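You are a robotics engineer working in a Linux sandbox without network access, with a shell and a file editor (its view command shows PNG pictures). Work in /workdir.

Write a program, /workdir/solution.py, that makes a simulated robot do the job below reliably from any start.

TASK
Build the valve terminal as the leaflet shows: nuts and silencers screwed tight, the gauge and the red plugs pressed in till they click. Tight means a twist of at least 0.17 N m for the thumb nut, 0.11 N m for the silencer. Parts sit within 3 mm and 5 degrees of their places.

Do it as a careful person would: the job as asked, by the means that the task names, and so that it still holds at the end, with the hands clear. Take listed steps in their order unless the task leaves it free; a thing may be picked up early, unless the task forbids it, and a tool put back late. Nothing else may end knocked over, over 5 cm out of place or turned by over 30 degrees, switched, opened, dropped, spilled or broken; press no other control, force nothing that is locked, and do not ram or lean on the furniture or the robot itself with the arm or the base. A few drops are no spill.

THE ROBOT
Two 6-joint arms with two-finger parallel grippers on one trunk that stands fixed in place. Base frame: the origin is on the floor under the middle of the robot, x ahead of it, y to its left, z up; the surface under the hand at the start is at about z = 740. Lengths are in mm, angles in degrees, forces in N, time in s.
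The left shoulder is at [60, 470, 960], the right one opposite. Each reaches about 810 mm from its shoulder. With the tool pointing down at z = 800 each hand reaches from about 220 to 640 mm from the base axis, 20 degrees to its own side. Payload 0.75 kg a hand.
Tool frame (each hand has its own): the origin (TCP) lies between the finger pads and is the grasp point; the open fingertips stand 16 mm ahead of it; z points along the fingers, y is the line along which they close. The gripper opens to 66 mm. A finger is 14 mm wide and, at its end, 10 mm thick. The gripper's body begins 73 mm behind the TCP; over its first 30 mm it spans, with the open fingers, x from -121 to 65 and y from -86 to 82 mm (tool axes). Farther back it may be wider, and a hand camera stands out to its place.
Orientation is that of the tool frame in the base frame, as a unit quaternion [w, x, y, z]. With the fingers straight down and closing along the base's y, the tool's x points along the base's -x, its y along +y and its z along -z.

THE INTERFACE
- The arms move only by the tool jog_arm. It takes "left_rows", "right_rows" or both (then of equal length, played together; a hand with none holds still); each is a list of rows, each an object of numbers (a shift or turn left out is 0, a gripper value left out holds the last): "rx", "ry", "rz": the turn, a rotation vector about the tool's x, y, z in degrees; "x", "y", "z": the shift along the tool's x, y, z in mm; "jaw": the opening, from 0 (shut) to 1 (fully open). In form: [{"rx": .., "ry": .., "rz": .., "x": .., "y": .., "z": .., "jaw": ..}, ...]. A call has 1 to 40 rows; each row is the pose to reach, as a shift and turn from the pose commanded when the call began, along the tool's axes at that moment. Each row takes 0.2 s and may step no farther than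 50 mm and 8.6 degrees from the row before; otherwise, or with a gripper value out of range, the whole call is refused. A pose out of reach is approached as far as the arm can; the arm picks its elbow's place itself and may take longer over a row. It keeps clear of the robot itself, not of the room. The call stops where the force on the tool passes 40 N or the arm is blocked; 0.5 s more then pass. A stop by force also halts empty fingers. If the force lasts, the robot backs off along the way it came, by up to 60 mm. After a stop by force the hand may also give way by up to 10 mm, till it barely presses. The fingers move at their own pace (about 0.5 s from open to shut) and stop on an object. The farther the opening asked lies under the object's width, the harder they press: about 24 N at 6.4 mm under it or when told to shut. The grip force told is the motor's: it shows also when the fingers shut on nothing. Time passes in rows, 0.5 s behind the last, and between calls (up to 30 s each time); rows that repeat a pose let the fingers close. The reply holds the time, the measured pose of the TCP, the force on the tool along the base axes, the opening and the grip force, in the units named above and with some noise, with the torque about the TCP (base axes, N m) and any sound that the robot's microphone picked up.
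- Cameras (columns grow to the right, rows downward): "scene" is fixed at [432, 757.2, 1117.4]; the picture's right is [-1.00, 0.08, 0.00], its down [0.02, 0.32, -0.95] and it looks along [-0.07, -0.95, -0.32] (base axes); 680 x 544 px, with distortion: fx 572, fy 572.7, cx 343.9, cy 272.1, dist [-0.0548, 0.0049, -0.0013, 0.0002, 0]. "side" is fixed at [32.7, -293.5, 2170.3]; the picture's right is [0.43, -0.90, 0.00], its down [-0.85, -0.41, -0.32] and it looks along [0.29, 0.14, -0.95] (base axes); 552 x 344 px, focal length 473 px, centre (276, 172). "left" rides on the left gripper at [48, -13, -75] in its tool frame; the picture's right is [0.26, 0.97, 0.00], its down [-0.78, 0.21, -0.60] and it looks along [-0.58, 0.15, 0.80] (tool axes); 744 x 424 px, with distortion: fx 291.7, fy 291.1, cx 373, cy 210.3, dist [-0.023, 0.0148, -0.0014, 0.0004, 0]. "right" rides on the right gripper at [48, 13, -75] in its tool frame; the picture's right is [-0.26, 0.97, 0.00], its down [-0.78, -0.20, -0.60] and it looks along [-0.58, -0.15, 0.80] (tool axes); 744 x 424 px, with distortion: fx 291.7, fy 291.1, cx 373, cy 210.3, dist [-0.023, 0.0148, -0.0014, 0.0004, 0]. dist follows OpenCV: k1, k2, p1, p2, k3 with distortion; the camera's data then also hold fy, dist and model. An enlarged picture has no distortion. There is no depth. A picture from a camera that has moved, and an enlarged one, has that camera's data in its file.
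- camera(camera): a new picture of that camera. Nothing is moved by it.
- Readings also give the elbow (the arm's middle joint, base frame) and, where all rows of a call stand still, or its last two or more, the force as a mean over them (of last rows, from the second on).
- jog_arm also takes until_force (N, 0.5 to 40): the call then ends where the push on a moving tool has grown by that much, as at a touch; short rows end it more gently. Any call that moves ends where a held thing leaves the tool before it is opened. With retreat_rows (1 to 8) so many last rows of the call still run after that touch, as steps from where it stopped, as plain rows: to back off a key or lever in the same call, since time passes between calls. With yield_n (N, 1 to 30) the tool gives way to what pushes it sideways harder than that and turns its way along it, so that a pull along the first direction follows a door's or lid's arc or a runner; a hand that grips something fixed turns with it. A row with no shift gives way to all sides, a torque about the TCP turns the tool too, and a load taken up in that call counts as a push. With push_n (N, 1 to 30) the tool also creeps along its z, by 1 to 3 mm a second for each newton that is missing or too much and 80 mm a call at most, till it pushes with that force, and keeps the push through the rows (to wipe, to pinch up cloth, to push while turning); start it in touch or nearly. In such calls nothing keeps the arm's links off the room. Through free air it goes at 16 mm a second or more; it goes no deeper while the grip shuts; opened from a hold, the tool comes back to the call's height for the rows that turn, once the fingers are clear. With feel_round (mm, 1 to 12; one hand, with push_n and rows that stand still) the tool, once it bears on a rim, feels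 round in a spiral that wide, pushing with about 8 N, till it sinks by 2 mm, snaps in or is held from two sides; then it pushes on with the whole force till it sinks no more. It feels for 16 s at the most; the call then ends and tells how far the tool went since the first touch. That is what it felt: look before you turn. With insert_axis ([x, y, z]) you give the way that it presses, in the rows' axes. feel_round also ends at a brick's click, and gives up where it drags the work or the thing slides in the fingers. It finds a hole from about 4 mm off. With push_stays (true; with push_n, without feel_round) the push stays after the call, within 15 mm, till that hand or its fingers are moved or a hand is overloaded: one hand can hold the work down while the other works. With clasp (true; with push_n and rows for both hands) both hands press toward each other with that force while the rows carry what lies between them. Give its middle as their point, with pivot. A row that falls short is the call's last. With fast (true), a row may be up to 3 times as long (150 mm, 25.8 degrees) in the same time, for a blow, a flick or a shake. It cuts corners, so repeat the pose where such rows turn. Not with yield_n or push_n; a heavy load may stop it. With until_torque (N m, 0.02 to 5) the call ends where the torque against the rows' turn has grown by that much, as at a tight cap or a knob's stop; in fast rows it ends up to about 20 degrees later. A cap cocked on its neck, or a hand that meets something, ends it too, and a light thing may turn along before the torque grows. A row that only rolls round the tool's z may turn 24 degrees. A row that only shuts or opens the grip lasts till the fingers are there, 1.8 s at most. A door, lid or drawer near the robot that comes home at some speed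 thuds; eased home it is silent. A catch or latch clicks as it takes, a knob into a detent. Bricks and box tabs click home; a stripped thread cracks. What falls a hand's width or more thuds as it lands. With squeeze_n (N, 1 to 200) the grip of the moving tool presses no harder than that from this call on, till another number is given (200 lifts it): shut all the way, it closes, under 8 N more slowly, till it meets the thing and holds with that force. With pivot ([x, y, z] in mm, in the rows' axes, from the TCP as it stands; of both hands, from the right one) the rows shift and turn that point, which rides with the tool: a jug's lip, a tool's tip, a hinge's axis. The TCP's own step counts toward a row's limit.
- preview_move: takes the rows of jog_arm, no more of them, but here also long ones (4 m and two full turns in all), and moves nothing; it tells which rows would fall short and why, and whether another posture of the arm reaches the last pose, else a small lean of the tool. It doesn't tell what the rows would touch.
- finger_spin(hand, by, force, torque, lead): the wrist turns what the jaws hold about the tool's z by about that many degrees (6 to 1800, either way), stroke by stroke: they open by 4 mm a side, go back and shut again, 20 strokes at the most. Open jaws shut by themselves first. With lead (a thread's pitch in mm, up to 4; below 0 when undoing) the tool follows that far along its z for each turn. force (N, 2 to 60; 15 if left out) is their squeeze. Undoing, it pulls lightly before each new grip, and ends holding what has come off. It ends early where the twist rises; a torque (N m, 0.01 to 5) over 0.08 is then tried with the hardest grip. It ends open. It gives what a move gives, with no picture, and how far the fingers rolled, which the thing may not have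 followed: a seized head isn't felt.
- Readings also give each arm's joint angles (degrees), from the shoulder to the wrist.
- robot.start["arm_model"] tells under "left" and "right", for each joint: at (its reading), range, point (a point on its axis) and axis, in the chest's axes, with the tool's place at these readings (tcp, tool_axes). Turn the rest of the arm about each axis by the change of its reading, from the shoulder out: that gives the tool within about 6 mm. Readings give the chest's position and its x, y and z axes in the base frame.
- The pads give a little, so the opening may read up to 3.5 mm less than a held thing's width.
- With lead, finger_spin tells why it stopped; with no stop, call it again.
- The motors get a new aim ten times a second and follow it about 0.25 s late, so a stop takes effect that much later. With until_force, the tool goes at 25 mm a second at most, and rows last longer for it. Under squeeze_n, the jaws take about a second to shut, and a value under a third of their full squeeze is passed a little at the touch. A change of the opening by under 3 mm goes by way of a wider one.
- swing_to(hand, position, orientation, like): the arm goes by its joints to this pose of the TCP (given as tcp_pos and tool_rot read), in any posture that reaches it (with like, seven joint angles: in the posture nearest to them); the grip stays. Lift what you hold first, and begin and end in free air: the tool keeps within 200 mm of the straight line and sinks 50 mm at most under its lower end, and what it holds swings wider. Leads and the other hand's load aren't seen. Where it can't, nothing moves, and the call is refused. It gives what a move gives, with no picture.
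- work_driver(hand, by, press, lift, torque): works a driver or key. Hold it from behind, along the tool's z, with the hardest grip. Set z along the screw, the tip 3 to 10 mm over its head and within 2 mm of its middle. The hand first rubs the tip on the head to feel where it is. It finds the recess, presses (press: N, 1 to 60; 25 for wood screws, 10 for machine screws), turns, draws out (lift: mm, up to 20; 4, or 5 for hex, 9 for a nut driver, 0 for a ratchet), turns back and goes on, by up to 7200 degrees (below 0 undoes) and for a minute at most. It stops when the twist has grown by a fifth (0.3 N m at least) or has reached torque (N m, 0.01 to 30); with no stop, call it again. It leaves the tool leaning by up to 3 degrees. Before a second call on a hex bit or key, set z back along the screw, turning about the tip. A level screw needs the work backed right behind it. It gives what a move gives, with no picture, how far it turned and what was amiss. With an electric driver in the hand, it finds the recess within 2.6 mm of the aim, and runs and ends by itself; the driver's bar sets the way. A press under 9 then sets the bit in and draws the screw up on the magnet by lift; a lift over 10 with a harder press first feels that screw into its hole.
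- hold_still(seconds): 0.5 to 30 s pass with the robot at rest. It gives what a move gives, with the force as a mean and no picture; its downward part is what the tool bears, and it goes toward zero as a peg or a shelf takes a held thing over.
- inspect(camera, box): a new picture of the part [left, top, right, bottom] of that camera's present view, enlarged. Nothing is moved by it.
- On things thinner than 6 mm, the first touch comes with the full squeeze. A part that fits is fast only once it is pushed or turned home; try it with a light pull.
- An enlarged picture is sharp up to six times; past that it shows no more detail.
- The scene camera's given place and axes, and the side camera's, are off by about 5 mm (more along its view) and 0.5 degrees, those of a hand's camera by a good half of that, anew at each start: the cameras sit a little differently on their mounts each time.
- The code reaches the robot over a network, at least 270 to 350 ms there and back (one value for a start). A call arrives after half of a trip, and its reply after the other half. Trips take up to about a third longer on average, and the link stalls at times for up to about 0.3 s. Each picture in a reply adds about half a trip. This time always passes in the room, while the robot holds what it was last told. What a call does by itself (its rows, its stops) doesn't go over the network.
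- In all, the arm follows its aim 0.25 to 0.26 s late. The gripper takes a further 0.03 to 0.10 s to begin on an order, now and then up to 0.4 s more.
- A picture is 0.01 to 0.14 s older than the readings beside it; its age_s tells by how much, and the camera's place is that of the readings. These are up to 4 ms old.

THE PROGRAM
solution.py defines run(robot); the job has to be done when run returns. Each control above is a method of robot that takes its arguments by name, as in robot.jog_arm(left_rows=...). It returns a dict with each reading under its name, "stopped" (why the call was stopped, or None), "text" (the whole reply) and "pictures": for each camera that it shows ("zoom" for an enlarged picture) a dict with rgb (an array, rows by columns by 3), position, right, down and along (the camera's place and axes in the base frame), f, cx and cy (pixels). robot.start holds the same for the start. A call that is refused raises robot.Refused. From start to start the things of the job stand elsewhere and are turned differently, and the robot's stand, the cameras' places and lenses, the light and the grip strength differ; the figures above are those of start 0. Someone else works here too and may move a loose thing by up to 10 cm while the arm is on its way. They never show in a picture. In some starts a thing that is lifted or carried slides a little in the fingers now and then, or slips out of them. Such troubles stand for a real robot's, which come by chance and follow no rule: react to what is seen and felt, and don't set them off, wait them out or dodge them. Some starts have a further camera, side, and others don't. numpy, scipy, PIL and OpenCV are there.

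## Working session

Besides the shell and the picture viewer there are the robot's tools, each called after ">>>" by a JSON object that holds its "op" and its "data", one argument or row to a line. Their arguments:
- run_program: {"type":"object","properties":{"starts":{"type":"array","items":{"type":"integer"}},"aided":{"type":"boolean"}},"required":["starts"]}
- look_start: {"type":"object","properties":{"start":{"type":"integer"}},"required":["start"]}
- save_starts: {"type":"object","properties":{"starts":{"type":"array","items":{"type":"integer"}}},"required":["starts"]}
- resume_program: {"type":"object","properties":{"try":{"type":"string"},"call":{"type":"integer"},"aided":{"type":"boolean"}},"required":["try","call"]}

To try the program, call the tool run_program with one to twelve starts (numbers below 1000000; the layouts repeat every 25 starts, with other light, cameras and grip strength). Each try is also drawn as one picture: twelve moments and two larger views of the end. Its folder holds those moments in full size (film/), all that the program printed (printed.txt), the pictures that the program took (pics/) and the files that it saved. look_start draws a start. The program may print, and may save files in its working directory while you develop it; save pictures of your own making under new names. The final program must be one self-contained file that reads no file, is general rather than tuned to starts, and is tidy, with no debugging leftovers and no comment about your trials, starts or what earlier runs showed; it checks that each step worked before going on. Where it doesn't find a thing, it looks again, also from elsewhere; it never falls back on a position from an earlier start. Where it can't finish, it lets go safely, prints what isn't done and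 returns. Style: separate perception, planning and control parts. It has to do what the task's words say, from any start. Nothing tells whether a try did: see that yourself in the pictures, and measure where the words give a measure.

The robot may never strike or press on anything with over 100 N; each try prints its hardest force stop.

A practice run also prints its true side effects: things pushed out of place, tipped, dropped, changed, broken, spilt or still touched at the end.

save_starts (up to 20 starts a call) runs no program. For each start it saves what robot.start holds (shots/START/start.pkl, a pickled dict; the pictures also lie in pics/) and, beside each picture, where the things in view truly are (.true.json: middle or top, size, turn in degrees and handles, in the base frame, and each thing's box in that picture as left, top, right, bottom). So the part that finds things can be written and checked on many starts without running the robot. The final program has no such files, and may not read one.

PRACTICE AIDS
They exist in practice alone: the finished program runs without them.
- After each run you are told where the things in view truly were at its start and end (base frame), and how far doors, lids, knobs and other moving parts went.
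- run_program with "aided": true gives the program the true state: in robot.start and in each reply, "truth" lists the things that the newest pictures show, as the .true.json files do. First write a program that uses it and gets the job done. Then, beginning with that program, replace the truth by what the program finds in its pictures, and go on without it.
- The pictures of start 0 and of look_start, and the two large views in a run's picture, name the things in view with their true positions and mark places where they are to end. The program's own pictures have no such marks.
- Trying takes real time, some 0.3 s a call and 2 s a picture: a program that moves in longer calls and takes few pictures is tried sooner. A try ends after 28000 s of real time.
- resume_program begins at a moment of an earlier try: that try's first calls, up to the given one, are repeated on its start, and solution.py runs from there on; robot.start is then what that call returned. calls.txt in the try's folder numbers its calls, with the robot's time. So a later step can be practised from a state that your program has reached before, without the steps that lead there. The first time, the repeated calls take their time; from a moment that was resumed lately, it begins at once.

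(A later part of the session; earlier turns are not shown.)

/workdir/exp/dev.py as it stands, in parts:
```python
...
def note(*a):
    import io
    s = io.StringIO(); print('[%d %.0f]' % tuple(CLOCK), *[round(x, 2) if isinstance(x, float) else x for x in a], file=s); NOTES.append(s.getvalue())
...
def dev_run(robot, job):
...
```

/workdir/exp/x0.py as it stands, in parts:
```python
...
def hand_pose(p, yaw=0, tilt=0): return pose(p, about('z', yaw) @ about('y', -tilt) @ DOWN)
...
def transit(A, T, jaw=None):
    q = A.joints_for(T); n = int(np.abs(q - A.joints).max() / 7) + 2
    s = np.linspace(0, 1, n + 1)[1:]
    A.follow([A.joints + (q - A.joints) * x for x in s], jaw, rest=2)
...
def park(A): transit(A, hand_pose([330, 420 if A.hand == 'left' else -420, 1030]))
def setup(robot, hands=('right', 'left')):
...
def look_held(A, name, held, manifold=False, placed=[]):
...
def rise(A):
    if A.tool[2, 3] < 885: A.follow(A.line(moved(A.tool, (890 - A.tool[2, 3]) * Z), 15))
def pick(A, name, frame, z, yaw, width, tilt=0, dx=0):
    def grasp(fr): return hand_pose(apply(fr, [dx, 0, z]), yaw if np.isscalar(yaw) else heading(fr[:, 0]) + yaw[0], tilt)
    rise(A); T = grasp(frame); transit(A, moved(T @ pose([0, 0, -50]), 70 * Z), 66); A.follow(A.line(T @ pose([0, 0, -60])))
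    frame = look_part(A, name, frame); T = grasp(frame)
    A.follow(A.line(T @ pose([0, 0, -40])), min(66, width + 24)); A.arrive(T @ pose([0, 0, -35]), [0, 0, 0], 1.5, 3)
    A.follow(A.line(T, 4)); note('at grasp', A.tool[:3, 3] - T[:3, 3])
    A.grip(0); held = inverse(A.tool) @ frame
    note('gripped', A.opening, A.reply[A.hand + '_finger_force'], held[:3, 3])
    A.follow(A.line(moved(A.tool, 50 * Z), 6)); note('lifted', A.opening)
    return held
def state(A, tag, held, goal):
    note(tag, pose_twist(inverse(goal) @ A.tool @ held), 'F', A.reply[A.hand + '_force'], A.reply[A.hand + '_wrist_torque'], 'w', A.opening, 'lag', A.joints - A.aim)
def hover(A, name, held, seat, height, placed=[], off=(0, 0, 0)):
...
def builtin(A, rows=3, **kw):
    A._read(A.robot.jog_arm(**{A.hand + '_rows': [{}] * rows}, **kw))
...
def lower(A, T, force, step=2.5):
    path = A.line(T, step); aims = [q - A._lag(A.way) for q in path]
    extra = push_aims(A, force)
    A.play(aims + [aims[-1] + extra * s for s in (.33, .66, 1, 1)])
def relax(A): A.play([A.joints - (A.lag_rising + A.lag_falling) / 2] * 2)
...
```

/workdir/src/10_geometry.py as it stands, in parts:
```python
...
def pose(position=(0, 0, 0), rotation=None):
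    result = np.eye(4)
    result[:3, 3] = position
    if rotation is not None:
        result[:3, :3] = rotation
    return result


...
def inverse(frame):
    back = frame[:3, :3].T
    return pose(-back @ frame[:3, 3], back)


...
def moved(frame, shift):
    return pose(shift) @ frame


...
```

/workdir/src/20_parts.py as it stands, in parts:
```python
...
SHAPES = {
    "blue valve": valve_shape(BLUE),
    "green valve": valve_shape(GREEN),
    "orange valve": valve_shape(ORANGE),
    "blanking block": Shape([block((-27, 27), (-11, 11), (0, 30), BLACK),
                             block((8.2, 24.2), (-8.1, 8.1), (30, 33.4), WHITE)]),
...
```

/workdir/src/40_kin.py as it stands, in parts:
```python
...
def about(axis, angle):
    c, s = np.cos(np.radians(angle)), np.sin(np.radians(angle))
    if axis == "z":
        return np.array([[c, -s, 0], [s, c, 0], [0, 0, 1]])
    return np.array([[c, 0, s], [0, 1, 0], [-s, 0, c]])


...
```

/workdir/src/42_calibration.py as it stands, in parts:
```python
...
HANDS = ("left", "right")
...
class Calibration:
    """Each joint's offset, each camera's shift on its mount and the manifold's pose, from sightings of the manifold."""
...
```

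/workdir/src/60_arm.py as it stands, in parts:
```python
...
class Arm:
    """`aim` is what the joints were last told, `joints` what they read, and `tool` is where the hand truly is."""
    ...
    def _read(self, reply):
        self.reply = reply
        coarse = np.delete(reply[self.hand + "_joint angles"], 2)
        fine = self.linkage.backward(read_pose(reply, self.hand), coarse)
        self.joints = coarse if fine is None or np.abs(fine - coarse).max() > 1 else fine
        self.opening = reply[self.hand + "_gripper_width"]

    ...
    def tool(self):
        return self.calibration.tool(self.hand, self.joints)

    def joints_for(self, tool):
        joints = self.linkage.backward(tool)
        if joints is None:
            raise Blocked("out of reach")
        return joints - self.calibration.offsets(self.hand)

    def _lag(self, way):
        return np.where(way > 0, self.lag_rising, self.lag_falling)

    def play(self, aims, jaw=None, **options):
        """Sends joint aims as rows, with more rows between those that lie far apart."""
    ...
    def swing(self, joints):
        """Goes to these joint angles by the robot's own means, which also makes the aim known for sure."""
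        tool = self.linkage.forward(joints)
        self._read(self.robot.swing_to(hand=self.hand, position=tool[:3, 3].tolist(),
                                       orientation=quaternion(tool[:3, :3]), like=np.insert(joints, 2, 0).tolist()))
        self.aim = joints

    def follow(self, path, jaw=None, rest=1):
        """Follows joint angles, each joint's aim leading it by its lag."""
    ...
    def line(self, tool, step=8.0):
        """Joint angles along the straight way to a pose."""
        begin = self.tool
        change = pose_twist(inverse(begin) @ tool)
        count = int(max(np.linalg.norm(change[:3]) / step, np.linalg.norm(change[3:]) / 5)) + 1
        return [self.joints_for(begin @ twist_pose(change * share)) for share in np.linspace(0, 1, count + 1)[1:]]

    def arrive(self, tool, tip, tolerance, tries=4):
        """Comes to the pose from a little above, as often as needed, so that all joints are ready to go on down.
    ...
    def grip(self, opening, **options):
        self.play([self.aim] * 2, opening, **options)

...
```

```bash
cd /workdir && d=$(ls -d runs/* | tail -1); echo $d; tail -n +32 $d/notes.txt | grep -v "arrive\|manifold r"
```

```text
runs/011_start0
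[46 114] hover [ 3.62  1.42  9.11  0.01 -0.23 -0.27] F [3.2, 2.6, 5.1] [-0.2, 0.24, 0.06] w 18.6 lag [-0.01  0.4  -0.35 -0.39  0.11  0.28]
[47 116] lowered [ 2.98  0.98  6.59  0.35 -0.19  0.2 ] F [8.0, 5.9, 16.6] [-0.3, 0.26, 0.06] w 18.6 lag [-0.03 -0.42 -0.54 -0.16  0.23 -0.1 ]
[51 124] hover [-2.11 -0.98 10.91  0.09  0.12 -0.03] F [3.4, 1.5, 3.6] [-0.11, 0.18, 0.03] w 18.6 lag [-0.23  0.24 -0.25 -0.    0.26 -0.35]
[52 127] lowered [-2.05  0.13  6.1   0.26 -0.32 -0.14] F [2.4, -0.2, 15.6] [-0.12, 0.32, 0.0] w 18.6 lag [-0.22 -0.67 -0.15  0.02  0.14 -0.21]
[56 135] hover [ 0.81  1.96  9.31  0.12 -0.22  0.2 ] F [2.9, 2.0, 5.0] [-0.2, 0.2, 0.1] w 18.6 lag [-0.14  0.37 -0.23 -0.35 -0.02  0.08]
[57 137] lowered [ 0.2   1.18  5.6   0.13 -0.22  0.32] F [3.4, 0.5, 14.3] [-0.34, 0.27, 0.09] w 18.6 lag [-0.23 -0.45 -0.18 -0.38 -0.04 -0.31]
[61 145] hover [-0.99 -2.27 10.32 -0.14  0.1  -0.03] F [3.6, 2.4, 5.1] [-0.21, 0.19, -0.01] w 18.6 lag [-0.06  0.05 -0.04 -0.01  0.37 -0.08]
[62 147] lowered [ 0.85  0.16  2.88  0.5  -0.41 -0.01] F [2.4, 2.2, 7.9] [-0.02, 0.12, -0.07] w 18.6 lag [ 0.02 -0.3  -0.14  0.21 -0.33 -0.13]
[66 155] hover [-0.12  0.7  11.31  0.07  0.35 -0.39] F [3.0, 1.6, 5.0] [-0.23, 0.29, 0.02] w 18.6 lag [-0.31  0.16 -0.09 -0.15  0.22 -0.12]
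[67 158] lowered [ 0.58 -0.17  4.11 -0.22 -0.13  0.09] F [-2.6, -4.8, 13.0] [0.07, -0.29, 0.08] w 18.6 lag [-0.28 -0.51  0.08 -0.5   0.22  0.06]
[71 166] hover [ 0.72 -0.66  9.    0.1   0.01  0.08] F [2.6, 0.6, 5.2] [-0.07, 0.14, -0.02] w 18.6 lag [-0.21 -0.01  0.1   0.07  0.09 -0.3 ]
[72 168] lowered [ 0.37 -0.24  4.2  -0.13  0.1  -0.15] F [2.8, 0.7, 14.9] [-0.22, 0.39, -0.03] w 18.6 lag [-0.25 -0.35 -0.35  0.02  0.52 -0.15]
[73 171] rolled [  -0.06    0.19    3.47   -0.92    0.93 -148.65] F [1.5, 2.7, 16.1] [-0.48, 0.18, 0.11] w 18.6 lag [-0.69 -0.31 -0.23  1.2   0.44 -2.89]
[75 174] opened [   0.51    0.17    3.67   -0.75    0.79 -148.54] F [2.2, 1.3, -1.4] [-0.13, 0.3, 0.0] w 27.4 lag [-0.    1.14  0.44 -0.03 -0.11  0.03]
[77 179] gripped [  1.29   0.05   4.37   1.01  -0.38 151.32] F [-4.3, -3.5, -0.5] [0.16, -0.36, 0.04] w 18.5 lag [ 0.    1.11  0.31 -0.13  0.04  0.23]
[79 184] rolled [   0.68    1.01    2.97   -0.89    0.62 -148.29] F [0.7, 0.2, 8.3] [-0.17, 0.11, 0.12] w 18.5 lag [ 0.12  0.05 -0.12  0.    0.03 -0.26]
[81 187] opened [   1.22    1.03    2.97   -0.74    0.64 -148.29] F [1.9, 1.4, -0.8] [-0.12, 0.26, -0.01] w 27.7 lag [-0.06  1.15  0.47  0.12 -0.19 -0.03]
[83 192] gripped [  2.04  -0.44   3.57   1.15  -0.05 151.68] F [1.9, 0.6, 1.3] [-0.11, -0.02, 0.07] w 18.6 lag [-0.22  1.14  0.33  0.06  0.17 -0.12]
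[85 198] rolled [   1.17    1.21    2.37   -0.9     0.62 -147.56] F [0.7, 1.5, 8.8] [-0.2, 0.1, 0.12] w 18.7 lag [ 0.18 -0.07  0.06  0.11 -0.27 -0.65]
[87 200] opened [   1.15    0.94    2.57   -1.03    0.45 -147.57] F [-0.5, -0.4, -0.5] [-0.15, 0.29, -0.02] w 27.4 lag [-0.02  1.17  0.38  0.04  0.13  0.07]
[89 206] gripped [  2.03  -0.49   3.07   1.14   0.11 152.6 ] F [-2.4, -1.5, 0.5] [-0.06, -0.17, 0.02] w 18.6 lag [-0.17  1.1   0.38 -0.05  0.24 -0.18]
[91 211] rolled [   1.05    1.61    1.57   -0.9     0.62 -146.69] F [0.2, 2.2, 4.8] [-0.21, 0.04, 0.09] w 18.6 lag [ 0.19 -0.05  0.1   0.23 -0.41 -0.66]
[93 214] opened [   1.78    2.28    1.37   -0.44    0.66 -146.8 ] F [6.0, 4.2, 0.9] [-0.23, 0.25, 0.03] w 27.6 lag [ 0.03  1.13  0.56  0.05 -0.48  0.21]
[95 219] gripped [  0.87  -0.13   1.87   1.29   0.28 153.18] F [-2.8, -3.9, 0.3] [0.29, -0.05, -0.03] w 18.6 lag [-0.08  1.11  0.46 -0.06  0.31  0.19]
[97 224] rolled [   0.57    0.75    0.57   -1.33    0.27 -146.58] F [-2.2, -1.1, 7.2] [0.07, 0.05, -0.04] w 18.6 lag [ 0.07  0.02 -0.09  0.04 -0.07 -0.17]
[99 227] opened [   1.1     0.61    0.78   -1.31    0.11 -146.59] F [-2.3, -2.0, -0.9] [-0.11, 0.23, -0.04] w 27.5 lag [-0.03  1.18  0.36  0.01  0.03  0.08]
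[101 233] gripped [  2.47  -0.48   1.49   0.94   0.73 153.41] F [-1.1, -1.4, -0.1] [-0.02, -0.14, 0.03] w 18.5 lag [-0.05  1.14  0.25 -0.42  0.18  0.35]
[103 238] rolled [   0.22    0.36   -0.92   -1.42   -0.36 -145.35] F [-2.5, -1.9, 6.1] [-0.04, -0.13, 0.27] w 18.6 lag [ 0.23  0.02  0.19  0.01 -0.2  -1.01]
[105 241] opened [   0.6    -0.07   -0.7    -1.38   -0.81 -145.35] F [0.4, -0.5, -1.9] [-0.01, 0.21, -0.02] w 27.8 lag [ 0.07  1.17  0.38 -0.29  0.08  0.39]
[107 246] gripped [  0.86  -0.12  -0.31   0.9    1.21 154.57] F [-7.6, -5.7, -0.1] [0.31, -0.46, -0.03] w 18.5 lag [ 0.04  1.11  0.39 -0.19  0.08  0.35]
[109 251] rolled [   0.29    0.32   -0.9    -1.38   -0.81 -144.12] F [-3.2, -1.7, 7.1] [-0.03, -0.18, 0.35] w 18.6 lag [ 0.1  -0.14  0.02 -0.12 -0.02 -1.12]
[111 254] opened [   0.74   -0.06   -0.69   -1.35   -1.11 -143.97] F [0.7, 0.1, -2.7] [-0.03, 0.15, -0.03] w 27.7 lag [ 0.01  1.17  0.38 -0.14  0.05  0.07]
[113 259] gripped [  1.76  -0.17   0.     0.58   1.35 155.83] F [1.6, 2.2, -0.5] [-0.13, 0.1, 0.05] w 18.7 lag [-0.08  1.07  0.39 -0.06 -0.04  0.11]
[115 264] rolled [   0.92    0.88   -0.79   -1.05   -1.08 -142.63] F [0.7, 0.4, 10.4] [0.36, -0.06, 0.25] w 18.7 lag [ 0.21 -0.14  0.07 -0.17 -0.16 -1.2 ]
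[117 267] opened [   1.22    0.88   -0.69   -1.06   -1.08 -142.63] F [6.5, 4.8, -0.8] [-0.1, 0.31, 0.0] w 27.9 lag [-0.06  1.17  0.41  0.16 -0.04 -0.05]
[119 272] gripped [  2.06  -0.41  -0.09   0.58   1.53 157.11] F [0.0, -1.5, 0.7] [0.04, -0.19, -0.07] w 18.7 lag [-0.25  1.12  0.34  0.2   0.2  -0.02]
[121 278] rolled [   0.23    0.23   -0.79   -1.36   -1.11 -141.5 ] F [-3.4, -1.1, 8.7] [0.29, -0.13, 0.3] w 18.7 lag [ 0.18 -0.21  0.19  0.01 -0.05 -1.21]
[123 280] opened [   0.95    0.23   -0.38   -1.17   -1.54 -141.5 ] F [0.7, 0.5, -1.4] [-0.15, 0.23, -0.02] w 27.5 lag [ 0.11  1.15  0.36 -0.33 -0.    0.44]
[125 286] gripped [  1.31  -0.21  -0.08   0.4    1.85 158.37] F [-0.2, -2.2, -0.5] [0.16, -0.24, -0.08] w 18.7 lag [ 0.02  1.1   0.38 -0.2   0.03  0.37]
[129 288] held silencer 0.6 766 [ 2.37  0.47  0.37 -0.47  0.18  0.03] in tool [-2.17 -0.17 23.73] [-0.    0.01 -1.  ] sd [0.43 0.2  0.31 0.34 0.82 1.45]
```

```bash
cd /workdir && sed -i 's/^STIFF = .*/STIFF = np.array([1.5, 4.6, 4.0, 0.25, 0.65, 0.25])/' exp/x0.py && cat > exp/x4.py <<'EOF'
REPLAY = ('010_start0', 24)
def pecks(A, held, goal, offs, top, depth, force):
    T = goal @ inverse(held)
    for off in offs:
        To = moved(T, [*off, 0])
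        A.follow(A.line(moved(To, (top + 8) * Z), 3)); A.arrive(moved(To, (top + 2) * Z), held[:3, 3], 0.7, 3); state(A, 'hover', held, goal)
        lower(A, moved(To, (top - depth) * Z), force); state(A, 'lowered', held, goal)
def release(A, w):
    relax(A); A.grip(w); A.follow(A.line(moved(A.tool, 50 * Z), 4))
def job(robot):
    C, arms = setup(robot)
    A = arms['left']; placed = []
    for name, at, yaw, st, tilt, offs in (('blue valve', (353, 120), -93, 56, 12, ((2.5, 0), (0, 2.5), (-1.7, 0), (0, -1.7), (1, 1), (0, 0))), ('orange valve', (286, 188), 116, 0, 20, ((0, 0),))):
        held = pick(A, name, pose([*at, 740], about('z', yaw)), 30, [-90], 54, tilt)
        held, _ = look_held(A, name, held)
        held, goal = hover(A, name, held, pose([0, st, 0]), 10, placed)
        pecks(A, held, goal, offs, 7.5, 7.5, 3)
        held, _ = look_held(A, name, held, True, placed); state(A, 'seen', held, goal)
        release(A, 62); placed.append((SHAPES[name], pose([0, st, 0])))
    rise(A); park(A)
    A = arms['right']; name = 'clamp bar'
    held = pick(A, name, pose([512, -22, 740], about('z', -12)), 17.5, [90], 16, 22, dy=-6)
    held, _ = look_held(A, name, held)
    held, goal = hover(A, name, held, pose([-10, 0, 30]), 26, placed)
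    for k in range(3):
        pecks(A, held, goal, ((0, 0),), 23.5, 6, 2)
        held, _ = look_held(A, name, held, True, placed); state(A, 'seen', held, goal)
def run(robot): dev_run(robot, job)
EOF
sed -i 's/tilt=0, dx=0):/tilt=0, dx=0, dy=0):/; s/apply(fr, \[dx, 0, z\])/apply(fr, [dx, dy, z])/' exp/x0.py; ./mk exp/x0.py exp/x4.py
```

```text
(no output)
```

>>> {"op": "resume_program", "data": {
  "try": "010_start0",
  "call": 24,
  "aided": true
}}

```text
start 0: the program ran to its end; ended at 347 s after 131 calls; force stops 0; side effects: vt bar is still touched; picture: runs/012_start0/film.png
truly, at the start (base frame, mm): solenoid valve middle [500.0, 168.0, 763.0], turned -135.0 degrees; solenoid valve middle [631.0, 228.0, 763.0], turned 145.0 degrees; blanking block middle [592.0, 78.0, 757.0], turned -179.0 degrees; solenoid valve middle [353.0, 120.0, 763.0], turned 177.0 degrees; solenoid valve middle [286.0, 188.0, 763.0], turned 26.0 degrees; clamp bar middle [512.0, -22.0, 745.0], turned -102.0 degrees; thumb nut middle [567.0, -186.0, 749.0], turned -127.0 degrees; silencer middle [462.0, -319.0, 762.0], turned -109.0 degrees; blanking plug middle [425.0, -581.0, 754.0], turned -32.0 degrees; thumb nut middle [491.0, -255.0, 749.0], turned -67.0 degrees; silencer middle [576.0, -253.0, 762.0], turned -167.0 degrees; blanking plug middle [290.0, -478.0, 754.0], turned -148.0 degrees; pressure gauge middle [464.0, -177.0, 757.0], turned 143.0 degrees
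truly, at the end (base frame, mm): solenoid valve middle [500.0, 168.0, 763.0], turned -135.0 degrees; solenoid valve middle [631.0, 228.0, 763.0], turned 145.0 degrees; blanking block middle [592.0, 78.0, 757.0], turned -179.0 degrees; solenoid valve middle [379.0, -54.0, 794.0], turned -90.0 degrees; solenoid valve middle [373.0, -110.0, 794.0], turned -90.0 degrees; clamp bar middle [363.0, -89.0, 828.0], turned -90.0 degrees; thumb nut middle [567.0, -186.0, 749.0], turned -127.0 degrees; silencer middle [462.0, -319.0, 762.0], turned -109.0 degrees; blanking plug middle [425.0, -581.0, 754.0], turned -32.0 degrees; thumb nut middle [491.0, -255.0, 749.0], turned -67.0 degrees; silencer middle [576.0, -253.0, 762.0], turned -167.0 degrees; blanking plug middle [290.0, -478.0, 754.0], turned -148.0 degrees; pressure gauge middle [464.0, -177.0, 757.0], turned 143.0 degrees; light sensor middle [554.0, 452.0, 770.0], turned -90.0 degrees; reflector middle [609.0, 452.0, 773.0], turned -90.0 degrees; leaflet middle [773.0, -149.0, 873.0], turned -101.0 degrees
```

```bash
cd /workdir && d=$(ls -d runs/* | tail -1); echo $d; tail -n +20 $d/notes.txt | grep -v "arrive" | cut -c1-200
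```

```text
runs/012_start0
[29 86] part blue valve 0.7 882 [ 0.5   4.07 -0.19  0.07  0.06 -0.96]
[33 96] at grasp [-0.51 -0.39  0.95]
[34 97] gripped 53.4 23.7 [ 6.97 -0.25 29.08]
[35 100] lifted 53.4
[37 100] held blue valve 0.76 1266 [ 0.33 -0.55  0.5  -0.13 -0.32 -0.46] in tool [ 6.32  0.08 28.71] [-0.21 -0.01 -0.98] sd [0.15 0.25 0.12 0.42 0.31 0.34]
[42 111] manifold left 0.88 996 [ 0.43 -0.27  0.13 -0.03  0.32 -0.04]
[42 111] held blue valve 0.79 1139 [-0.21 -0.22 -0.54 -0.09  0.09 -0.06] in tool [ 6.22 -0.13 29.29] [-0.21 -0.   -0.98] sd [0.13 0.16 0.11 0.28 0.27 0.31]
[46 122] hover [ 2.53  1.76  7.46  0.18 -0.1   0.5 ] F [9.3, -9.0, 7.2] [0.29, 0.01, -0.08] w 53.4 lag [-0.41  0.83 -0.23 -0.38  0.35  0.42]
[50 130] hover [ 4.68  1.02  7.65 -0.29  0.08 -0.21] F [8.9, -7.9, 4.4] [0.36, 0.12, -0.09] w 53.4 lag [-0.46  1.07 -0.13 -0.05  0.17 -0.19]
[51 133] lowered [ 2.62 -2.05  7.84 -0.46 -0.47  0.03] F [-0.9, 4.1, 10.2] [-0.22, 0.0, 0.01] w 53.4 lag [-0.3  -0.13 -0.28  0.09  0.07  0.06]
[55 141] hover [ 0.33  3.15  8.05  0.04 -0.14 -0.05] F [3.6, -1.9, 3.6] [0.34, 0.15, -0.11] w 53.4 lag [-0.11  0.91 -0.   -0.49  0.27  0.42]
[56 143] lowered [-0.69 -0.49  2.88 -0.61 -0.31 -0.44] F [4.6, -7.5, 5.3] [0.19, 0.07, -0.1] w 53.4 lag [ 0.06  0.22 -0.13 -0.01 -0.31  0.01]
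[60 152] hover [ 0.59  2.33  7.71 -0.    0.1   0.69] F [9.9, -9.4, 4.6] [0.35, 0.02, -0.08] w 53.4 lag [-0.47  1.06 -0.06 -0.44  0.26  0.44]
[61 154] lowered [-3.29 -3.3   7.7  -0.67 -0.32 -0.29] F [3.1, -2.8, 9.2] [0.25, 0.14, -0.09] w 53.4 lag [-0.21 -0.16 -0.12 -0.01  0.05  0.35]
[65 162] hover [ 1.18 -1.06  7.63  0.1   0.1   0.21] F [-6.2, 9.3, 1.0] [-0.1, -0.26, 0.05] w 53.4 lag [-0.26  0.92 -0.48 -0.34  0.35  0.29]
[66 165] lowered [-0.82 -0.68 -0.33  0.17  0.01 -0.24] F [-6.1, 9.3, 5.1] [-0.28, -0.32, 0.07] w 53.4 lag [-0.22  0.39 -0.4  -0.11  0.2   0.1 ]
[70 173] hover [ 0.32  2.03  9.77  0.21 -0.   -0.15] F [6.3, -6.9, 2.6] [0.34, 0.17, -0.06] w 53.3 lag [-0.04  0.81  0.14 -0.43  0.52  0.39]
[71 176] lowered [ 0.03  0.38  0.62 -0.12 -0.16 -0.42] F [8.9, -11.0, 8.7] [0.5, 0.36, -0.13] w 53.3 lag [ 0.07  0.23  0.18 -0.13  0.15  0.03]
[73 180] hover [ 0.37  0.38  9.59  0.09 -0.23  0.03] F [-16.1, 21.5, -0.1] [0.05, -0.06, -0.02] w 53.3 lag [-0.    0.71  0.3  -0.7   0.38  0.52]
[74 182] lowered [ 1.03 -4.48  8.33 -1.26 -0.3  -0.18] F [7.4, -7.9, 11.8] [0.41, 0.24, -0.13] w 53.3 lag [-0.03 -0.38 -0.04  0.19 -0.11  0.07]
[76 182] manifold left 0.87 906 [-0.09 -0.1  -0.11 -0.04  0.17 -0.  ]
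[76 182] held blue valve 0.79 1136 [ 0.31 -1.59 -0.28 -2.38 -0.53 -0.45] in tool [ 4.72  0.18 29.89] [-0.17 -0.01 -0.99] sd [0.14 0.16 0.11 0.28 0.29 0.29]
[76 182] seen [ 1.46 -5.21  8.39 -3.69 -0.82 -0.78] F [7.4, -7.9, 11.8] [0.41, 0.24, -0.13] w 53.3 lag [-0.09 -0.57  0.29  0.27 -0.2  -0.15]
[84 201] part orange valve 0.74 785 [-3.14 -4.29  1.71  0.13 -0.21 -1.18]
[88 212] at grasp [-1.39  1.2   0.52]
[89 214] gripped 53.3 24.1 [10.12 -1.61 28.6 ]
[90 216] lifted 53.3
[92 216] held orange valve 0.88 1231 [ 1.58 -0.51 -0.77 -0.39 -0.52 -0.43] in tool [ 9.91 -0.02 29.48] [-0.34 -0.01 -0.94] sd [0.12 0.15 0.11 0.26 0.22 0.33]
[97 228] manifold left 0.69 1000 [-0.51  0.26 -0.09  0.05  0.08  0.07]
[97 228] held orange valve 0.82 1131 [ 0.29  0.01 -0.48  0.43 -0.08 -0.32] in tool [10.08  0.28 29.92] [-0.34 -0.02 -0.94] sd [0.14 0.19 0.11 0.34 0.31 0.42]
[101 239] hover [ 0.89 -1.21 10.97 -0.5  -0.38 -0.25] F [2.4, -8.8, 5.4] [0.05, -0.02, -0.08] w 53.6 lag [ 0.67 -0.05  0.16  0.17 -0.62 -0.07]
[105 247] hover [-0.78 -1.18  7.83 -0.25  0.18 -0.31] F [9.9, -24.0, 6.6] [0.11, -0.11, -0.17] w 53.6 lag [ 0.9   0.51 -0.75  0.56 -0.22 -0.27]
[106 250] lowered [-0.45 -1.42  7.78 -0.52  0.17  0.06] F [12.3, -23.2, 15.0] [0.08, 0.23, -0.17] w 53.6 lag [ 0.85 -0.58 -1.07  1.46 -0.06 -0.25]
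[108 250] manifold left 0.69 852 [ 0.04 -0.18 -0.27  0.04 -0.    0.01]
[108 250] held orange valve 0.81 1101 [ 0.29 -2.52 -0.01 -4.12 -0.5  -0.57] in tool [ 7.71  0.55 30.79] [-0.28 -0.02 -0.96] sd [0.16 0.18 0.12 0.33 0.33 0.42]
[108 250] seen [-0.03 -3.2   7.83 -4.76 -0.35 -0.56] F [12.3, -23.2, 15.0] [0.08, 0.23, -0.17] w 53.6 lag [ 0.78 -0.9  -0.41  1.61 -0.45 -0.53]
[117 274] part clamp bar 1.0 341 [-0.75  1.04 -0.13  0.03 -0.16 -0.46]
[122 286] at grasp [-0.94 -1.67 -0.11]
[123 288] gripped 15.2 23.4 [ 1.15  0.2  18.5 ]
[124 291] lifted 15.2
[126 291] held clamp bar 1.0 758 [ 0.19  0.66  0.04  0.23 -0.51 -0.16] in tool [ 0.52  0.01 18.71] [-0.37  0.02 -0.93] sd [0.06 0.85 0.2  0.21 0.41 0.05]
[131 300] manifold right 0.86 1018 [-0.98  0.46  0.36 -0.06  0.05  0.  ]
[131 300] held clamp bar 0.98 765 [ 0.25  0.39  0.13  0.07 -0.1  -0.02] in tool [ 0.11 -0.23 18.74] [-0.37  0.02 -0.93] sd [0.08 0.89 0.26 0.26 0.48 0.05]
[135 310] hover [ 0.07 -0.75 26.45 -0.07  0.38  0.01] F [0.3, -0.4, 3.9] [-0.14, 0.08, 0.11] w 15.2 lag [-0.28  0.51 -0.3  -0.21  0.62  0.1 ]
[139 318] hover [ 1.38 -0.19 26.56  0.02 -0.04  0.09] F [3.9, 2.5, 5.2] [-0.2, 0.22, 0.13] w 15.2 lag [-0.28  0.31 -0.3  -0.56  0.54  0.36]
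[140 321] lowered [ 0.    0.16 15.78  0.3  -0.44  0.12] F [6.7, 5.8, 4.9] [-0.12, 0.25, 0.19] w 15.2 lag [-0.23  0.09  0.07  0.16 -0.49 -0.28]
[142 321] manifold right 0.75 900 [-0.19 -0.02 -0.18  0.05 -0.01 -0.03]
[142 321] held clamp bar 0.99 817 [ 0.04  0.35  0.11 -0.21  0.05 -0.08] in tool [-0.26 -0.27 18.77] [-0.37  0.02 -0.93] sd [0.07 0.89 0.25 0.26 0.47 0.06]
[142 321] seen [-0.18 -0.01 15.48 -0.05 -0.33  0.12] F [6.7, 5.8, 4.9] [-0.12, 0.25, 0.19] w 15.2 lag [-0.24  0.14  0.05  0.05 -0.37 -0.25]
[145 330] hover [-0.4  -0.04 25.47 -0.   -0.01  0.11] F [2.1, 2.2, 4.8] [-0.23, 0.23, 0.14] w 15.2 lag [ 0.02  0.22  0.11 -0.6   0.05  0.42]
[146 332] lowered [-0.04  0.34 17.05  0.15  0.14  0.24] F [3.1, 2.5, 5.6] [-0.11, 0.25, 0.16] w 15.2 lag [-0.08  0.15 -0.13  0.15  0.06 -0.14]
[148 332] manifold right 0.77 913 [-0.26 -0.05  0.13  0.06  0.01 -0.01]
[148 332] held clamp bar 0.99 833 [ 0.03  0.12 -0.01 -0.32  0.13 -0.15] in tool [-0.36 -0.3  18.82] [-0.38  0.02 -0.93] sd [0.07 0.89 0.24 0.25 0.46 0.05]
[148 332] seen [-0.17  0.03 16.92 -0.22  0.31  0.13] F [3.1, 2.5, 5.6] [-0.11, 0.25, 0.16] w 15.2 lag [-0.1   0.12 -0.07  0.13  0.12 -0.16]
[152 343] hover [-0.15 -0.64 25.22  0.42  0.19  0.07] F [3.5, 2.0, 4.8] [-0.17, 0.24, 0.11] w 15.2 lag [-0.23  0.2  -0.   -0.09  0.31  0.13]
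[153 346] lowered [-0.07  0.61 15.97  0.11 -0.3   0.07] F [-0.5, -0.9, 5.0] [-0.04, 0.06, 0.03] w 15.2 lag [-0.11  0.1   0.06  0.37 -0.38 -0.1 ]
[155 346] manifold right 0.76 901 [-0.15 -0.04  0.21  0.06 -0.   -0.02]
[155 346] held clamp bar 0.99 844 [ 0.01  0.12  0.01 -0.45  0.07 -0.03] in tool [-0.48 -0.31 18.86] [-0.39  0.02 -0.92] sd [0.07 0.89 0.25 0.26 0.46 0.05]
[155 346] seen [-0.06  0.23 16.26 -0.41 -0.1   0.13] F [-0.5, -0.9, 5.0] [-0.04, 0.06, 0.03] w 15.2 lag [-0.19  0.07  0.01  0.37 -0.13 -0.17]
```

```bash
cd /workdir && cat > exp/x5.py <<'EOF'
def job(robot):
    C = Calibration(robot.start); arms = {h: Arm(robot, h, C) for h in HANDS}
    for h in HANDS:
        A = arms[h]; A.swing(A.joints_for(hand_pose([330, 420 if h == 'left' else -420, 1030])))
    out = []
    A = arms['right']; T = hand_pose([390, -70, 880], 60); goal = A.joints_for(T); transit(A, T)
    way = np.array([1, 1, 1, 1, -1, 1.]); lag = A._lag(way); begin = goal - way * A.RUN_UP
    def rec(tag): out.append((tag, A.aim.copy(), A.joints.copy(), A.tool[:3, 3] - T[:3, 3], A.reply['right_force']))
    for k in range(6):
        A.play([begin - A._lag(-way)] * 2 + list(np.linspace(begin - lag, goal - lag, 4))); rec('same')
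    for k in range(2):
        A._read(robot.hold_still(seconds=2)); rec('hold')
    for k in range(5):
        A.play([begin - A._lag(-way)] * 3 + list(np.linspace(begin - lag, goal - lag, 16))); rec('slow')
    for k in range(5):
        A.play([begin - A._lag(-way)] * 3 + [goal - lag] * 2); rec('fast')
    for k in range(12):
        A.play([begin - A._lag(-way)] * 2 + list(np.linspace(begin - lag, goal - lag + way * 0.06 * k, 4))); rec('vary')
    base = A.aim
    for k in range(30):
        A.play([base + way * 0.06 * k]); rec('creep')
    pickle.dump((goal, out), open('out.pkl', 'wb'))
    for tag, aim, q, p, f in out: note(tag, q - aim, q - goal, p)
def run(robot): dev_run(robot, job)
EOF
./mk exp/x0.py exp/x5.py
```

```text
(no output)
```

>>> {"op": "run_program", "data": {
  "starts": [0],
  "aided": true
}}

```text
start 0: the program ran to its end; ended at 119 s after 63 calls; force stops 0; side effects: none; picture: runs/013_start0/film.png
truly, at the start (base frame, mm): solenoid valve middle [500.0, 168.0, 763.0], turned -135.0 degrees; solenoid valve middle [631.0, 228.0, 763.0], turned 145.0 degrees; blanking block middle [592.0, 78.0, 757.0], turned -179.0 degrees; solenoid valve middle [353.0, 120.0, 763.0], turned 177.0 degrees; solenoid valve middle [286.0, 188.0, 763.0], turned 26.0 degrees; clamp bar middle [512.0, -22.0, 745.0], turned -102.0 degrees; thumb nut middle [567.0, -186.0, 749.0], turned -127.0 degrees; silencer middle [462.0, -319.0, 762.0], turned -109.0 degrees; blanking plug middle [425.0, -581.0, 754.0], turned -32.0 degrees; thumb nut middle [491.0, -255.0, 749.0], turned -67.0 degrees; silencer middle [576.0, -253.0, 762.0], turned -167.0 degrees; blanking plug middle [290.0, -478.0, 754.0], turned -148.0 degrees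; pressure gauge middle [464.0, -177.0, 757.0], turned 143.0 degrees
truly, at the end (base frame, mm): solenoid valve middle [500.0, 168.0, 763.0], turned -135.0 degrees; solenoid valve middle [631.0, 228.0, 763.0], turned 145.0 degrees; blanking block middle [592.0, 78.0, 757.0], turned -179.0 degrees; solenoid valve middle [353.0, 120.0, 763.0], turned 177.0 degrees; solenoid valve middle [286.0, 188.0, 763.0], turned 26.0 degrees; clamp bar middle [512.0, -22.0, 745.0], turned -102.0 degrees; thumb nut middle [567.0, -186.0, 749.0], turned -127.0 degrees; silencer middle [462.0, -319.0, 762.0], turned -109.0 degrees; blanking plug middle [425.0, -581.0, 754.0], turned -32.0 degrees; thumb nut middle [491.0, -255.0, 749.0], turned -67.0 degrees; silencer middle [576.0, -253.0, 762.0], turned -167.0 degrees; blanking plug middle [290.0, -478.0, 754.0], turned -148.0 degrees; pressure gauge middle [464.0, -177.0, 757.0], turned 143.0 degrees; light sensor middle [554.0, 452.0, 770.0], turned -90.0 degrees; reflector middle [609.0, 452.0, 773.0], turned -90.0 degrees; leaflet middle [773.0, -149.0, 873.0], turned -101.0 degrees
```

```bash
cd /workdir && d=$(ls -d runs/* | tail -1); echo $d; cut -d' ' -f3- $d/notes.txt
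```

```text
runs/013_start0
same [-0.19  0.56 -0.26 -0.29  0.37 -0.18] [-0.04  0.56  0.19 -0.04  0.12  0.07] [-1. -2. -6.]
same [-0.14  0.36 -0.03 -0.15  0.04 -0.17] [ 0.01  0.36  0.42  0.1  -0.21  0.08] [-1.5 -1.2 -5.4]
same [-0.17  0.13  0.62 -0.15 -0.38 -0.15] [-0.02  0.13  1.07  0.1  -0.63  0.1 ] [-2.2 -2.5 -6.6]
same [-0.01  0.17  0.23 -0.18  0.24  0.12] [ 0.14  0.17  0.68  0.07 -0.01  0.37] [-3.4 -1.8 -4.9]
same [-0.07  0.59 -0.42 -0.21  0.71 -0.19] [0.08 0.59 0.03 0.04 0.46 0.06] [-2.3 -1.5 -5.5]
same [-0.24  0.37 -0.11 -0.14  0.48 -0.37] [-0.09  0.37  0.34  0.11  0.23 -0.12] [-1.6 -2.6 -5. ]
hold [-0.18  0.45  0.04 -0.1   0.36 -0.32] [-0.03  0.45  0.49  0.15  0.11 -0.07] [-2.4 -2.5 -6.5]
hold [-0.12  0.57 -0.07 -0.17  0.5  -0.24] [0.03 0.57 0.38 0.08 0.25 0.01] [-2.7 -2.4 -7. ]
slow [-0.15  0.51 -0.01 -0.21  0.39 -0.  ] [0.   0.51 0.44 0.04 0.14 0.25] [-2.3 -2.5 -6.8]
slow [-0.12  0.32  0.09 -0.22  0.11 -0.32] [ 0.03  0.32  0.54  0.03 -0.14 -0.07] [-2.  -1.8 -5.6]
slow [-0.11  0.43  0.04 -0.07  0.13 -0.16] [ 0.04  0.43  0.49  0.18 -0.12  0.09] [-2.4 -1.4 -6.3]
slow [-0.2   0.35  0.23 -0.22 -0.06 -0.31] [-0.05  0.35  0.68  0.03 -0.31 -0.06] [-1.5 -2.4 -6.6]
slow [-0.07  0.26  0.22 -0.29  0.19 -0.16] [ 0.08  0.26  0.67 -0.04 -0.06  0.09] [-2.7 -2.3 -5.7]
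fast [-0.05 -0.44  1.33 -0.24 -0.73 -0.15] [ 0.1  -0.44  1.78  0.01 -0.98  0.1 ] [-3.8 -3.1 -5. ]
fast [-0.06 -0.04  0.63 -0.19 -0.33  0.08] [ 0.09 -0.04  1.08  0.06 -0.58  0.33] [-2.9 -1.9 -5.1]
fast [-0.26  0.02  0.19 -0.22  0.31 -0.11] [-0.11  0.02  0.64  0.03  0.06  0.14] [-1.5 -3.2 -3.4]
fast [ 0.05  0.18 -0.55 -0.07  0.96  0.15] [ 0.2   0.18 -0.1   0.18  0.71  0.4 ] [-3.3 -0.2 -1.1]
fast [-0.38  0.45 -0.34 -0.07  0.48 -0.12] [-0.23  0.45  0.11  0.18  0.23  0.13] [-0.1 -2.5 -4.6]
vary [-0.15  0.62 -0.44 -0.14  0.55 -0.02] [0.   0.62 0.01 0.11 0.3  0.23] [-1.6 -1.3 -5.7]
vary [-0.03  0.28 -0.12 -0.35  0.45  0.13] [ 0.18  0.34  0.39 -0.04  0.14  0.44] [-3.  -1.3 -5. ]
vary [-0.18  0.08  0.56 -0.05 -0.45 -0.27] [ 0.09  0.2   1.13  0.32 -0.82  0.1 ] [-3.4 -1.1 -7.4]
vary [-0.2   0.28 -0.1  -0.32  0.38 -0.23] [ 0.13  0.46  0.53  0.11 -0.05  0.2 ] [-3.2 -1.4 -6.8]
vary [-0.08  0.28  0.17 -0.15 -0.04 -0.02] [ 0.31  0.52  0.86  0.34 -0.53  0.47] [-5.1  0.  -9. ]
vary [ 0.01  0.21  0.1  -0.14 -0.11 -0.05] [ 0.46  0.51  0.85  0.41 -0.66  0.5 ] [-6.   1.4 -8.9]
vary [-0.28  0.2   0.31 -0.23 -0.1  -0.24] [ 0.23  0.56  1.12  0.38 -0.71  0.37] [ -5.1  -0.9 -10.6]
vary [-0.17  0.42  0.06 -0.24 -0.03  0.11] [ 0.4   0.84  0.93  0.43 -0.7   0.78] [ -6.1   0.5 -12.2]
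vary [-0.22  0.53 -0.56 -0.13  0.85 -0.24] [0.41 1.01 0.37 0.6  0.12 0.49] [ -6.8   0.7 -10.9]
vary [-0.18 -0.04  0.39 -0.25 -0.06 -0.19] [ 0.51  0.5   1.38  0.54 -0.85  0.6 ] [ -7.9   0.4 -11.4]
vary [-0.22 -0.04  0.62 -0.15 -0.29 -0.28] [ 0.53  0.56  1.67  0.7  -1.14  0.57] [ -8.8   0.4 -13.4]
vary [-0.16  0.16 -0.01 -0.21  0.08 -0.06] [ 0.65  0.82  1.1   0.7  -0.83  0.85] [ -8.8   2.2 -12.9]
creep [-0.14  0.17  0.08 -0.21 -0.01 -0.04] [ 0.67  0.83  1.19  0.7  -0.92  0.87] [ -9.    2.2 -13.4]
creep [-0.16  0.15  0.24 -0.22 -0.12 -0.08] [ 0.71  0.87  1.41  0.75 -1.09  0.89] [ -9.8   2.  -14.9]
creep [-0.18  0.07  0.34 -0.24 -0.09 -0.01] [ 0.75  0.85  1.57  0.79 -1.12  1.02] [-10.6   1.8 -15.5]
creep [-0.26  0.29  0.16 -0.05  0.09 -0.16] [ 0.73  1.13  1.45  1.04 -1.    0.93] [-11.3   2.  -17.4]
creep [-0.28  0.24  0.35 -0.11 -0.11 -0.19] [ 0.77  1.14  1.7   1.04 -1.26  0.96] [-11.8   1.9 -18.7]
creep [-0.31  0.24  0.55 -0.08 -0.15 -0.35] [ 0.8   1.2   1.96  1.13 -1.36  0.86] [-12.9   1.4 -20.5]
creep [-0.3   0.22  0.47 -0.23 -0.33 -0.31] [ 0.87  1.24  1.94  1.04 -1.6   0.96] [-12.7   2.3 -20.8]
creep [-0.32  0.17  0.48 -0.13 -0.28 -0.38] [ 0.91  1.25  2.01  1.2  -1.61  0.95] [-13.6   2.6 -21.2]
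creep [-0.26  0.23  0.42 -0.14 -0.24 -0.35] [ 1.03  1.37  2.01  1.25 -1.63  1.04] [-14.6   3.2 -22.3]
creep [-0.23  0.2   0.38 -0.27 -0.09 -0.29] [ 1.12  1.4   2.03  1.18 -1.54  1.16] [-15.4   3.2 -22.7]
creep [-0.27  0.11  0.87 -0.21 -0.58 -0.37] [ 1.14  1.37  2.58  1.3  -2.09  1.14] [-16.4   2.9 -25.1]
creep [-0.29  0.21  0.75 -0.14 -0.31 -0.34] [ 1.18  1.53  2.52  1.43 -1.88  1.23] [-17.5   2.8 -26.2]
creep [-0.29  0.15  0.7  -0.2  -0.27 -0.44] [ 1.24  1.53  2.53  1.43 -1.9   1.19] [-17.9   3.1 -26.3]
creep [-0.27  0.08  0.74 -0.25 -0.28 -0.43] [ 1.32  1.52  2.63  1.44 -1.97  1.26] [-18.6   3.4 -26.6]
creep [-0.14  0.08  0.7  -0.3  -0.32 -0.3 ] [ 1.51  1.58  2.65  1.45 -2.07  1.45] [-19.9   4.5 -27.3]
creep [-0.15  0.03  0.7  -0.2  -0.26 -0.01] [ 1.56  1.59  2.71  1.61 -2.07  1.8 ] [-20.9   4.9 -27.6]
creep [-0.24  0.14  0.59 -0.17 -0.11 -0.13] [ 1.53  1.76  2.66  1.7  -1.98  1.74] [-21.1   4.6 -28.9]
creep [-0.25  0.14  0.59 -0.22 -0.17  0.01] [ 1.58  1.82  2.72  1.71 -2.1   1.94] [-21.5   4.9 -29.7]
creep [-0.22  0.17  0.51 -0.28 -0.2   0.03] [ 1.67  1.91  2.7   1.71 -2.19  2.02] [-22.    5.5 -30.5]
creep [-0.11  0.06  0.69 -0.26 -0.47  0.11] [ 1.84  1.86  2.94  1.79 -2.52  2.16] [-23.4   6.6 -31.2]
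creep [-0.21  0.1   0.6  -0.12 -0.31 -0.05] [ 1.8   1.96  2.91  1.99 -2.42  2.06] [-23.9   6.5 -31.9]
creep [-0.25  0.04  0.61 -0.18 -0.33 -0.1 ] [ 1.82  1.96  2.98  1.99 -2.5   2.07] [-24.1   6.5 -32.3]
creep [-0.3   0.37  0.39 -0.09 -0.17 -0.09] [ 1.83  2.35  2.82  2.14 -2.4   2.14] [-24.7   6.7 -34.9]
creep [-0.29  0.31  0.36 -0.15 -0.15 -0.19] [ 1.9   2.35  2.85  2.14 -2.44  2.1 ] [-25.2   7.  -35.1]
creep [-0.29  0.21  0.47 -0.19 -0.48 -0.11] [ 1.96  2.31  3.02  2.16 -2.83  2.24] [-25.4   7.8 -35.6]
creep [-0.21  0.25  0.44 -0.15 -0.34 -0.16] [ 2.1   2.41  3.05  2.26 -2.75  2.25] [-27.    8.2 -36.6]
creep [-0.2   0.22  0.55 -0.2  -0.48 -0.06] [ 2.17  2.44  3.22  2.27 -2.95  2.41] [-27.7   8.4 -37.7]
creep [-0.24  0.44  0.38 -0.12 -0.27 -0.15] [ 2.19  2.72  3.11  2.41 -2.8   2.38] [-28.5   8.4 -39.6]
creep [-0.28  0.39  0.34 -0.18 -0.25 -0.19] [ 2.21  2.73  3.13  2.41 -2.84  2.4 ] [-28.7   8.5 -39.8]
creep [-0.28  0.33  0.34 -0.28 -0.35 -0.19] [ 2.27  2.73  3.19  2.37 -3.    2.46] [-28.8   8.9 -40.1]
```

```bash
cd /workdir && cat > exp/x5.py <<'EOF'
def job(robot):
    C = Calibration(robot.start); arms = {h: Arm(robot, h, C) for h in HANDS}
    for h in HANDS:
        A = arms[h]; A.swing(A.joints_for(hand_pose([330, 420 if h == 'left' else -420, 1030])))
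    A = arms['right']; T = hand_pose([390, -70, 880], 60); goal = A.joints_for(T); transit(A, T)
    way = np.array([1, 1, 1, 1, -1, 1.]); lag = A._lag(way); begin = goal - way * A.RUN_UP
    def rec(tag): note(tag, A.joints - A.aim, np.delete(A.reply['right_joint angles'], 2) - A.aim, A.tool[:3, 3] - T[:3, 3], A.reply['right_force'])
    relax(A); rec('relax')
    for k in range(6): A._read(robot.hold_still(seconds=1)); rec('hold')
    for k in range(6): builtin(A, 2); rec('zero')
    base = A.aim
    for k in range(6): A.play([base + [0, .1, .1, 0, 0, 0], base]); rec('tiny')
    for k in range(6): A.play([base + [0, .7, 0, 0, 0, 0], base]); rec('sh.7')
    for k in range(6): A.play([base + [0, 0, 0, 0, 0, 10], base]); rec('roll')
    for k in range(6): A.swing(base); rec('swing')
    for k in range(6):
        A.play([begin - A._lag(-way)] * 3 + [goal - lag] * 2); rec('fast')
def run(robot): dev_run(robot, job)
EOF
./mk exp/x0.py exp/x5.py
```

```text
(no output)
```

>>> {"op": "run_program", "data": {
  "starts": [0],
  "aided": true
}}

```text
start 0: the program ran to its end; ended at 72 s after 46 calls; force stops 0; side effects: none; picture: runs/014_start0/film.png
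truly, at the start (base frame, mm): solenoid valve middle [500.0, 168.0, 763.0], turned -135.0 degrees; solenoid valve middle [631.0, 228.0, 763.0], turned 145.0 degrees; blanking block middle [592.0, 78.0, 757.0], turned -179.0 degrees; solenoid valve middle [353.0, 120.0, 763.0], turned 177.0 degrees; solenoid valve middle [286.0, 188.0, 763.0], turned 26.0 degrees; clamp bar middle [512.0, -22.0, 745.0], turned -102.0 degrees; thumb nut middle [567.0, -186.0, 749.0], turned -127.0 degrees; silencer middle [462.0, -319.0, 762.0], turned -109.0 degrees; blanking plug middle [425.0, -581.0, 754.0], turned -32.0 degrees; thumb nut middle [491.0, -255.0, 749.0], turned -67.0 degrees; silencer middle [576.0, -253.0, 762.0], turned -167.0 degrees; blanking plug middle [290.0, -478.0, 754.0], turned -148.0 degrees; pressure gauge middle [464.0, -177.0, 757.0], turned 143.0 degrees
truly, at the end (base frame, mm): solenoid valve middle [500.0, 168.0, 763.0], turned -135.0 degrees; solenoid valve middle [631.0, 228.0, 763.0], turned 145.0 degrees; blanking block middle [592.0, 78.0, 757.0], turned -179.0 degrees; solenoid valve middle [353.0, 120.0, 763.0], turned 177.0 degrees; solenoid valve middle [286.0, 188.0, 763.0], turned 26.0 degrees; clamp bar middle [512.0, -22.0, 745.0], turned -102.0 degrees; thumb nut middle [567.0, -186.0, 749.0], turned -127.0 degrees; silencer middle [462.0, -319.0, 762.0], turned -109.0 degrees; thumb nut middle [491.0, -255.0, 749.0], turned -67.0 degrees; silencer middle [576.0, -253.0, 762.0], turned -167.0 degrees; blanking plug middle [290.0, -478.0, 754.0], turned -148.0 degrees; pressure gauge middle [464.0, -177.0, 757.0], turned 143.0 degrees; light sensor middle [554.0, 452.0, 770.0], turned -90.0 degrees; reflector middle [609.0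, 452.0, 773.0], turned -90.0 degrees; leaflet middle [773.0, -149.0, 873.0], turned -101.0 degrees; side guide middle [637.0, 526.0, 749.0], turned 0.0 degrees
```

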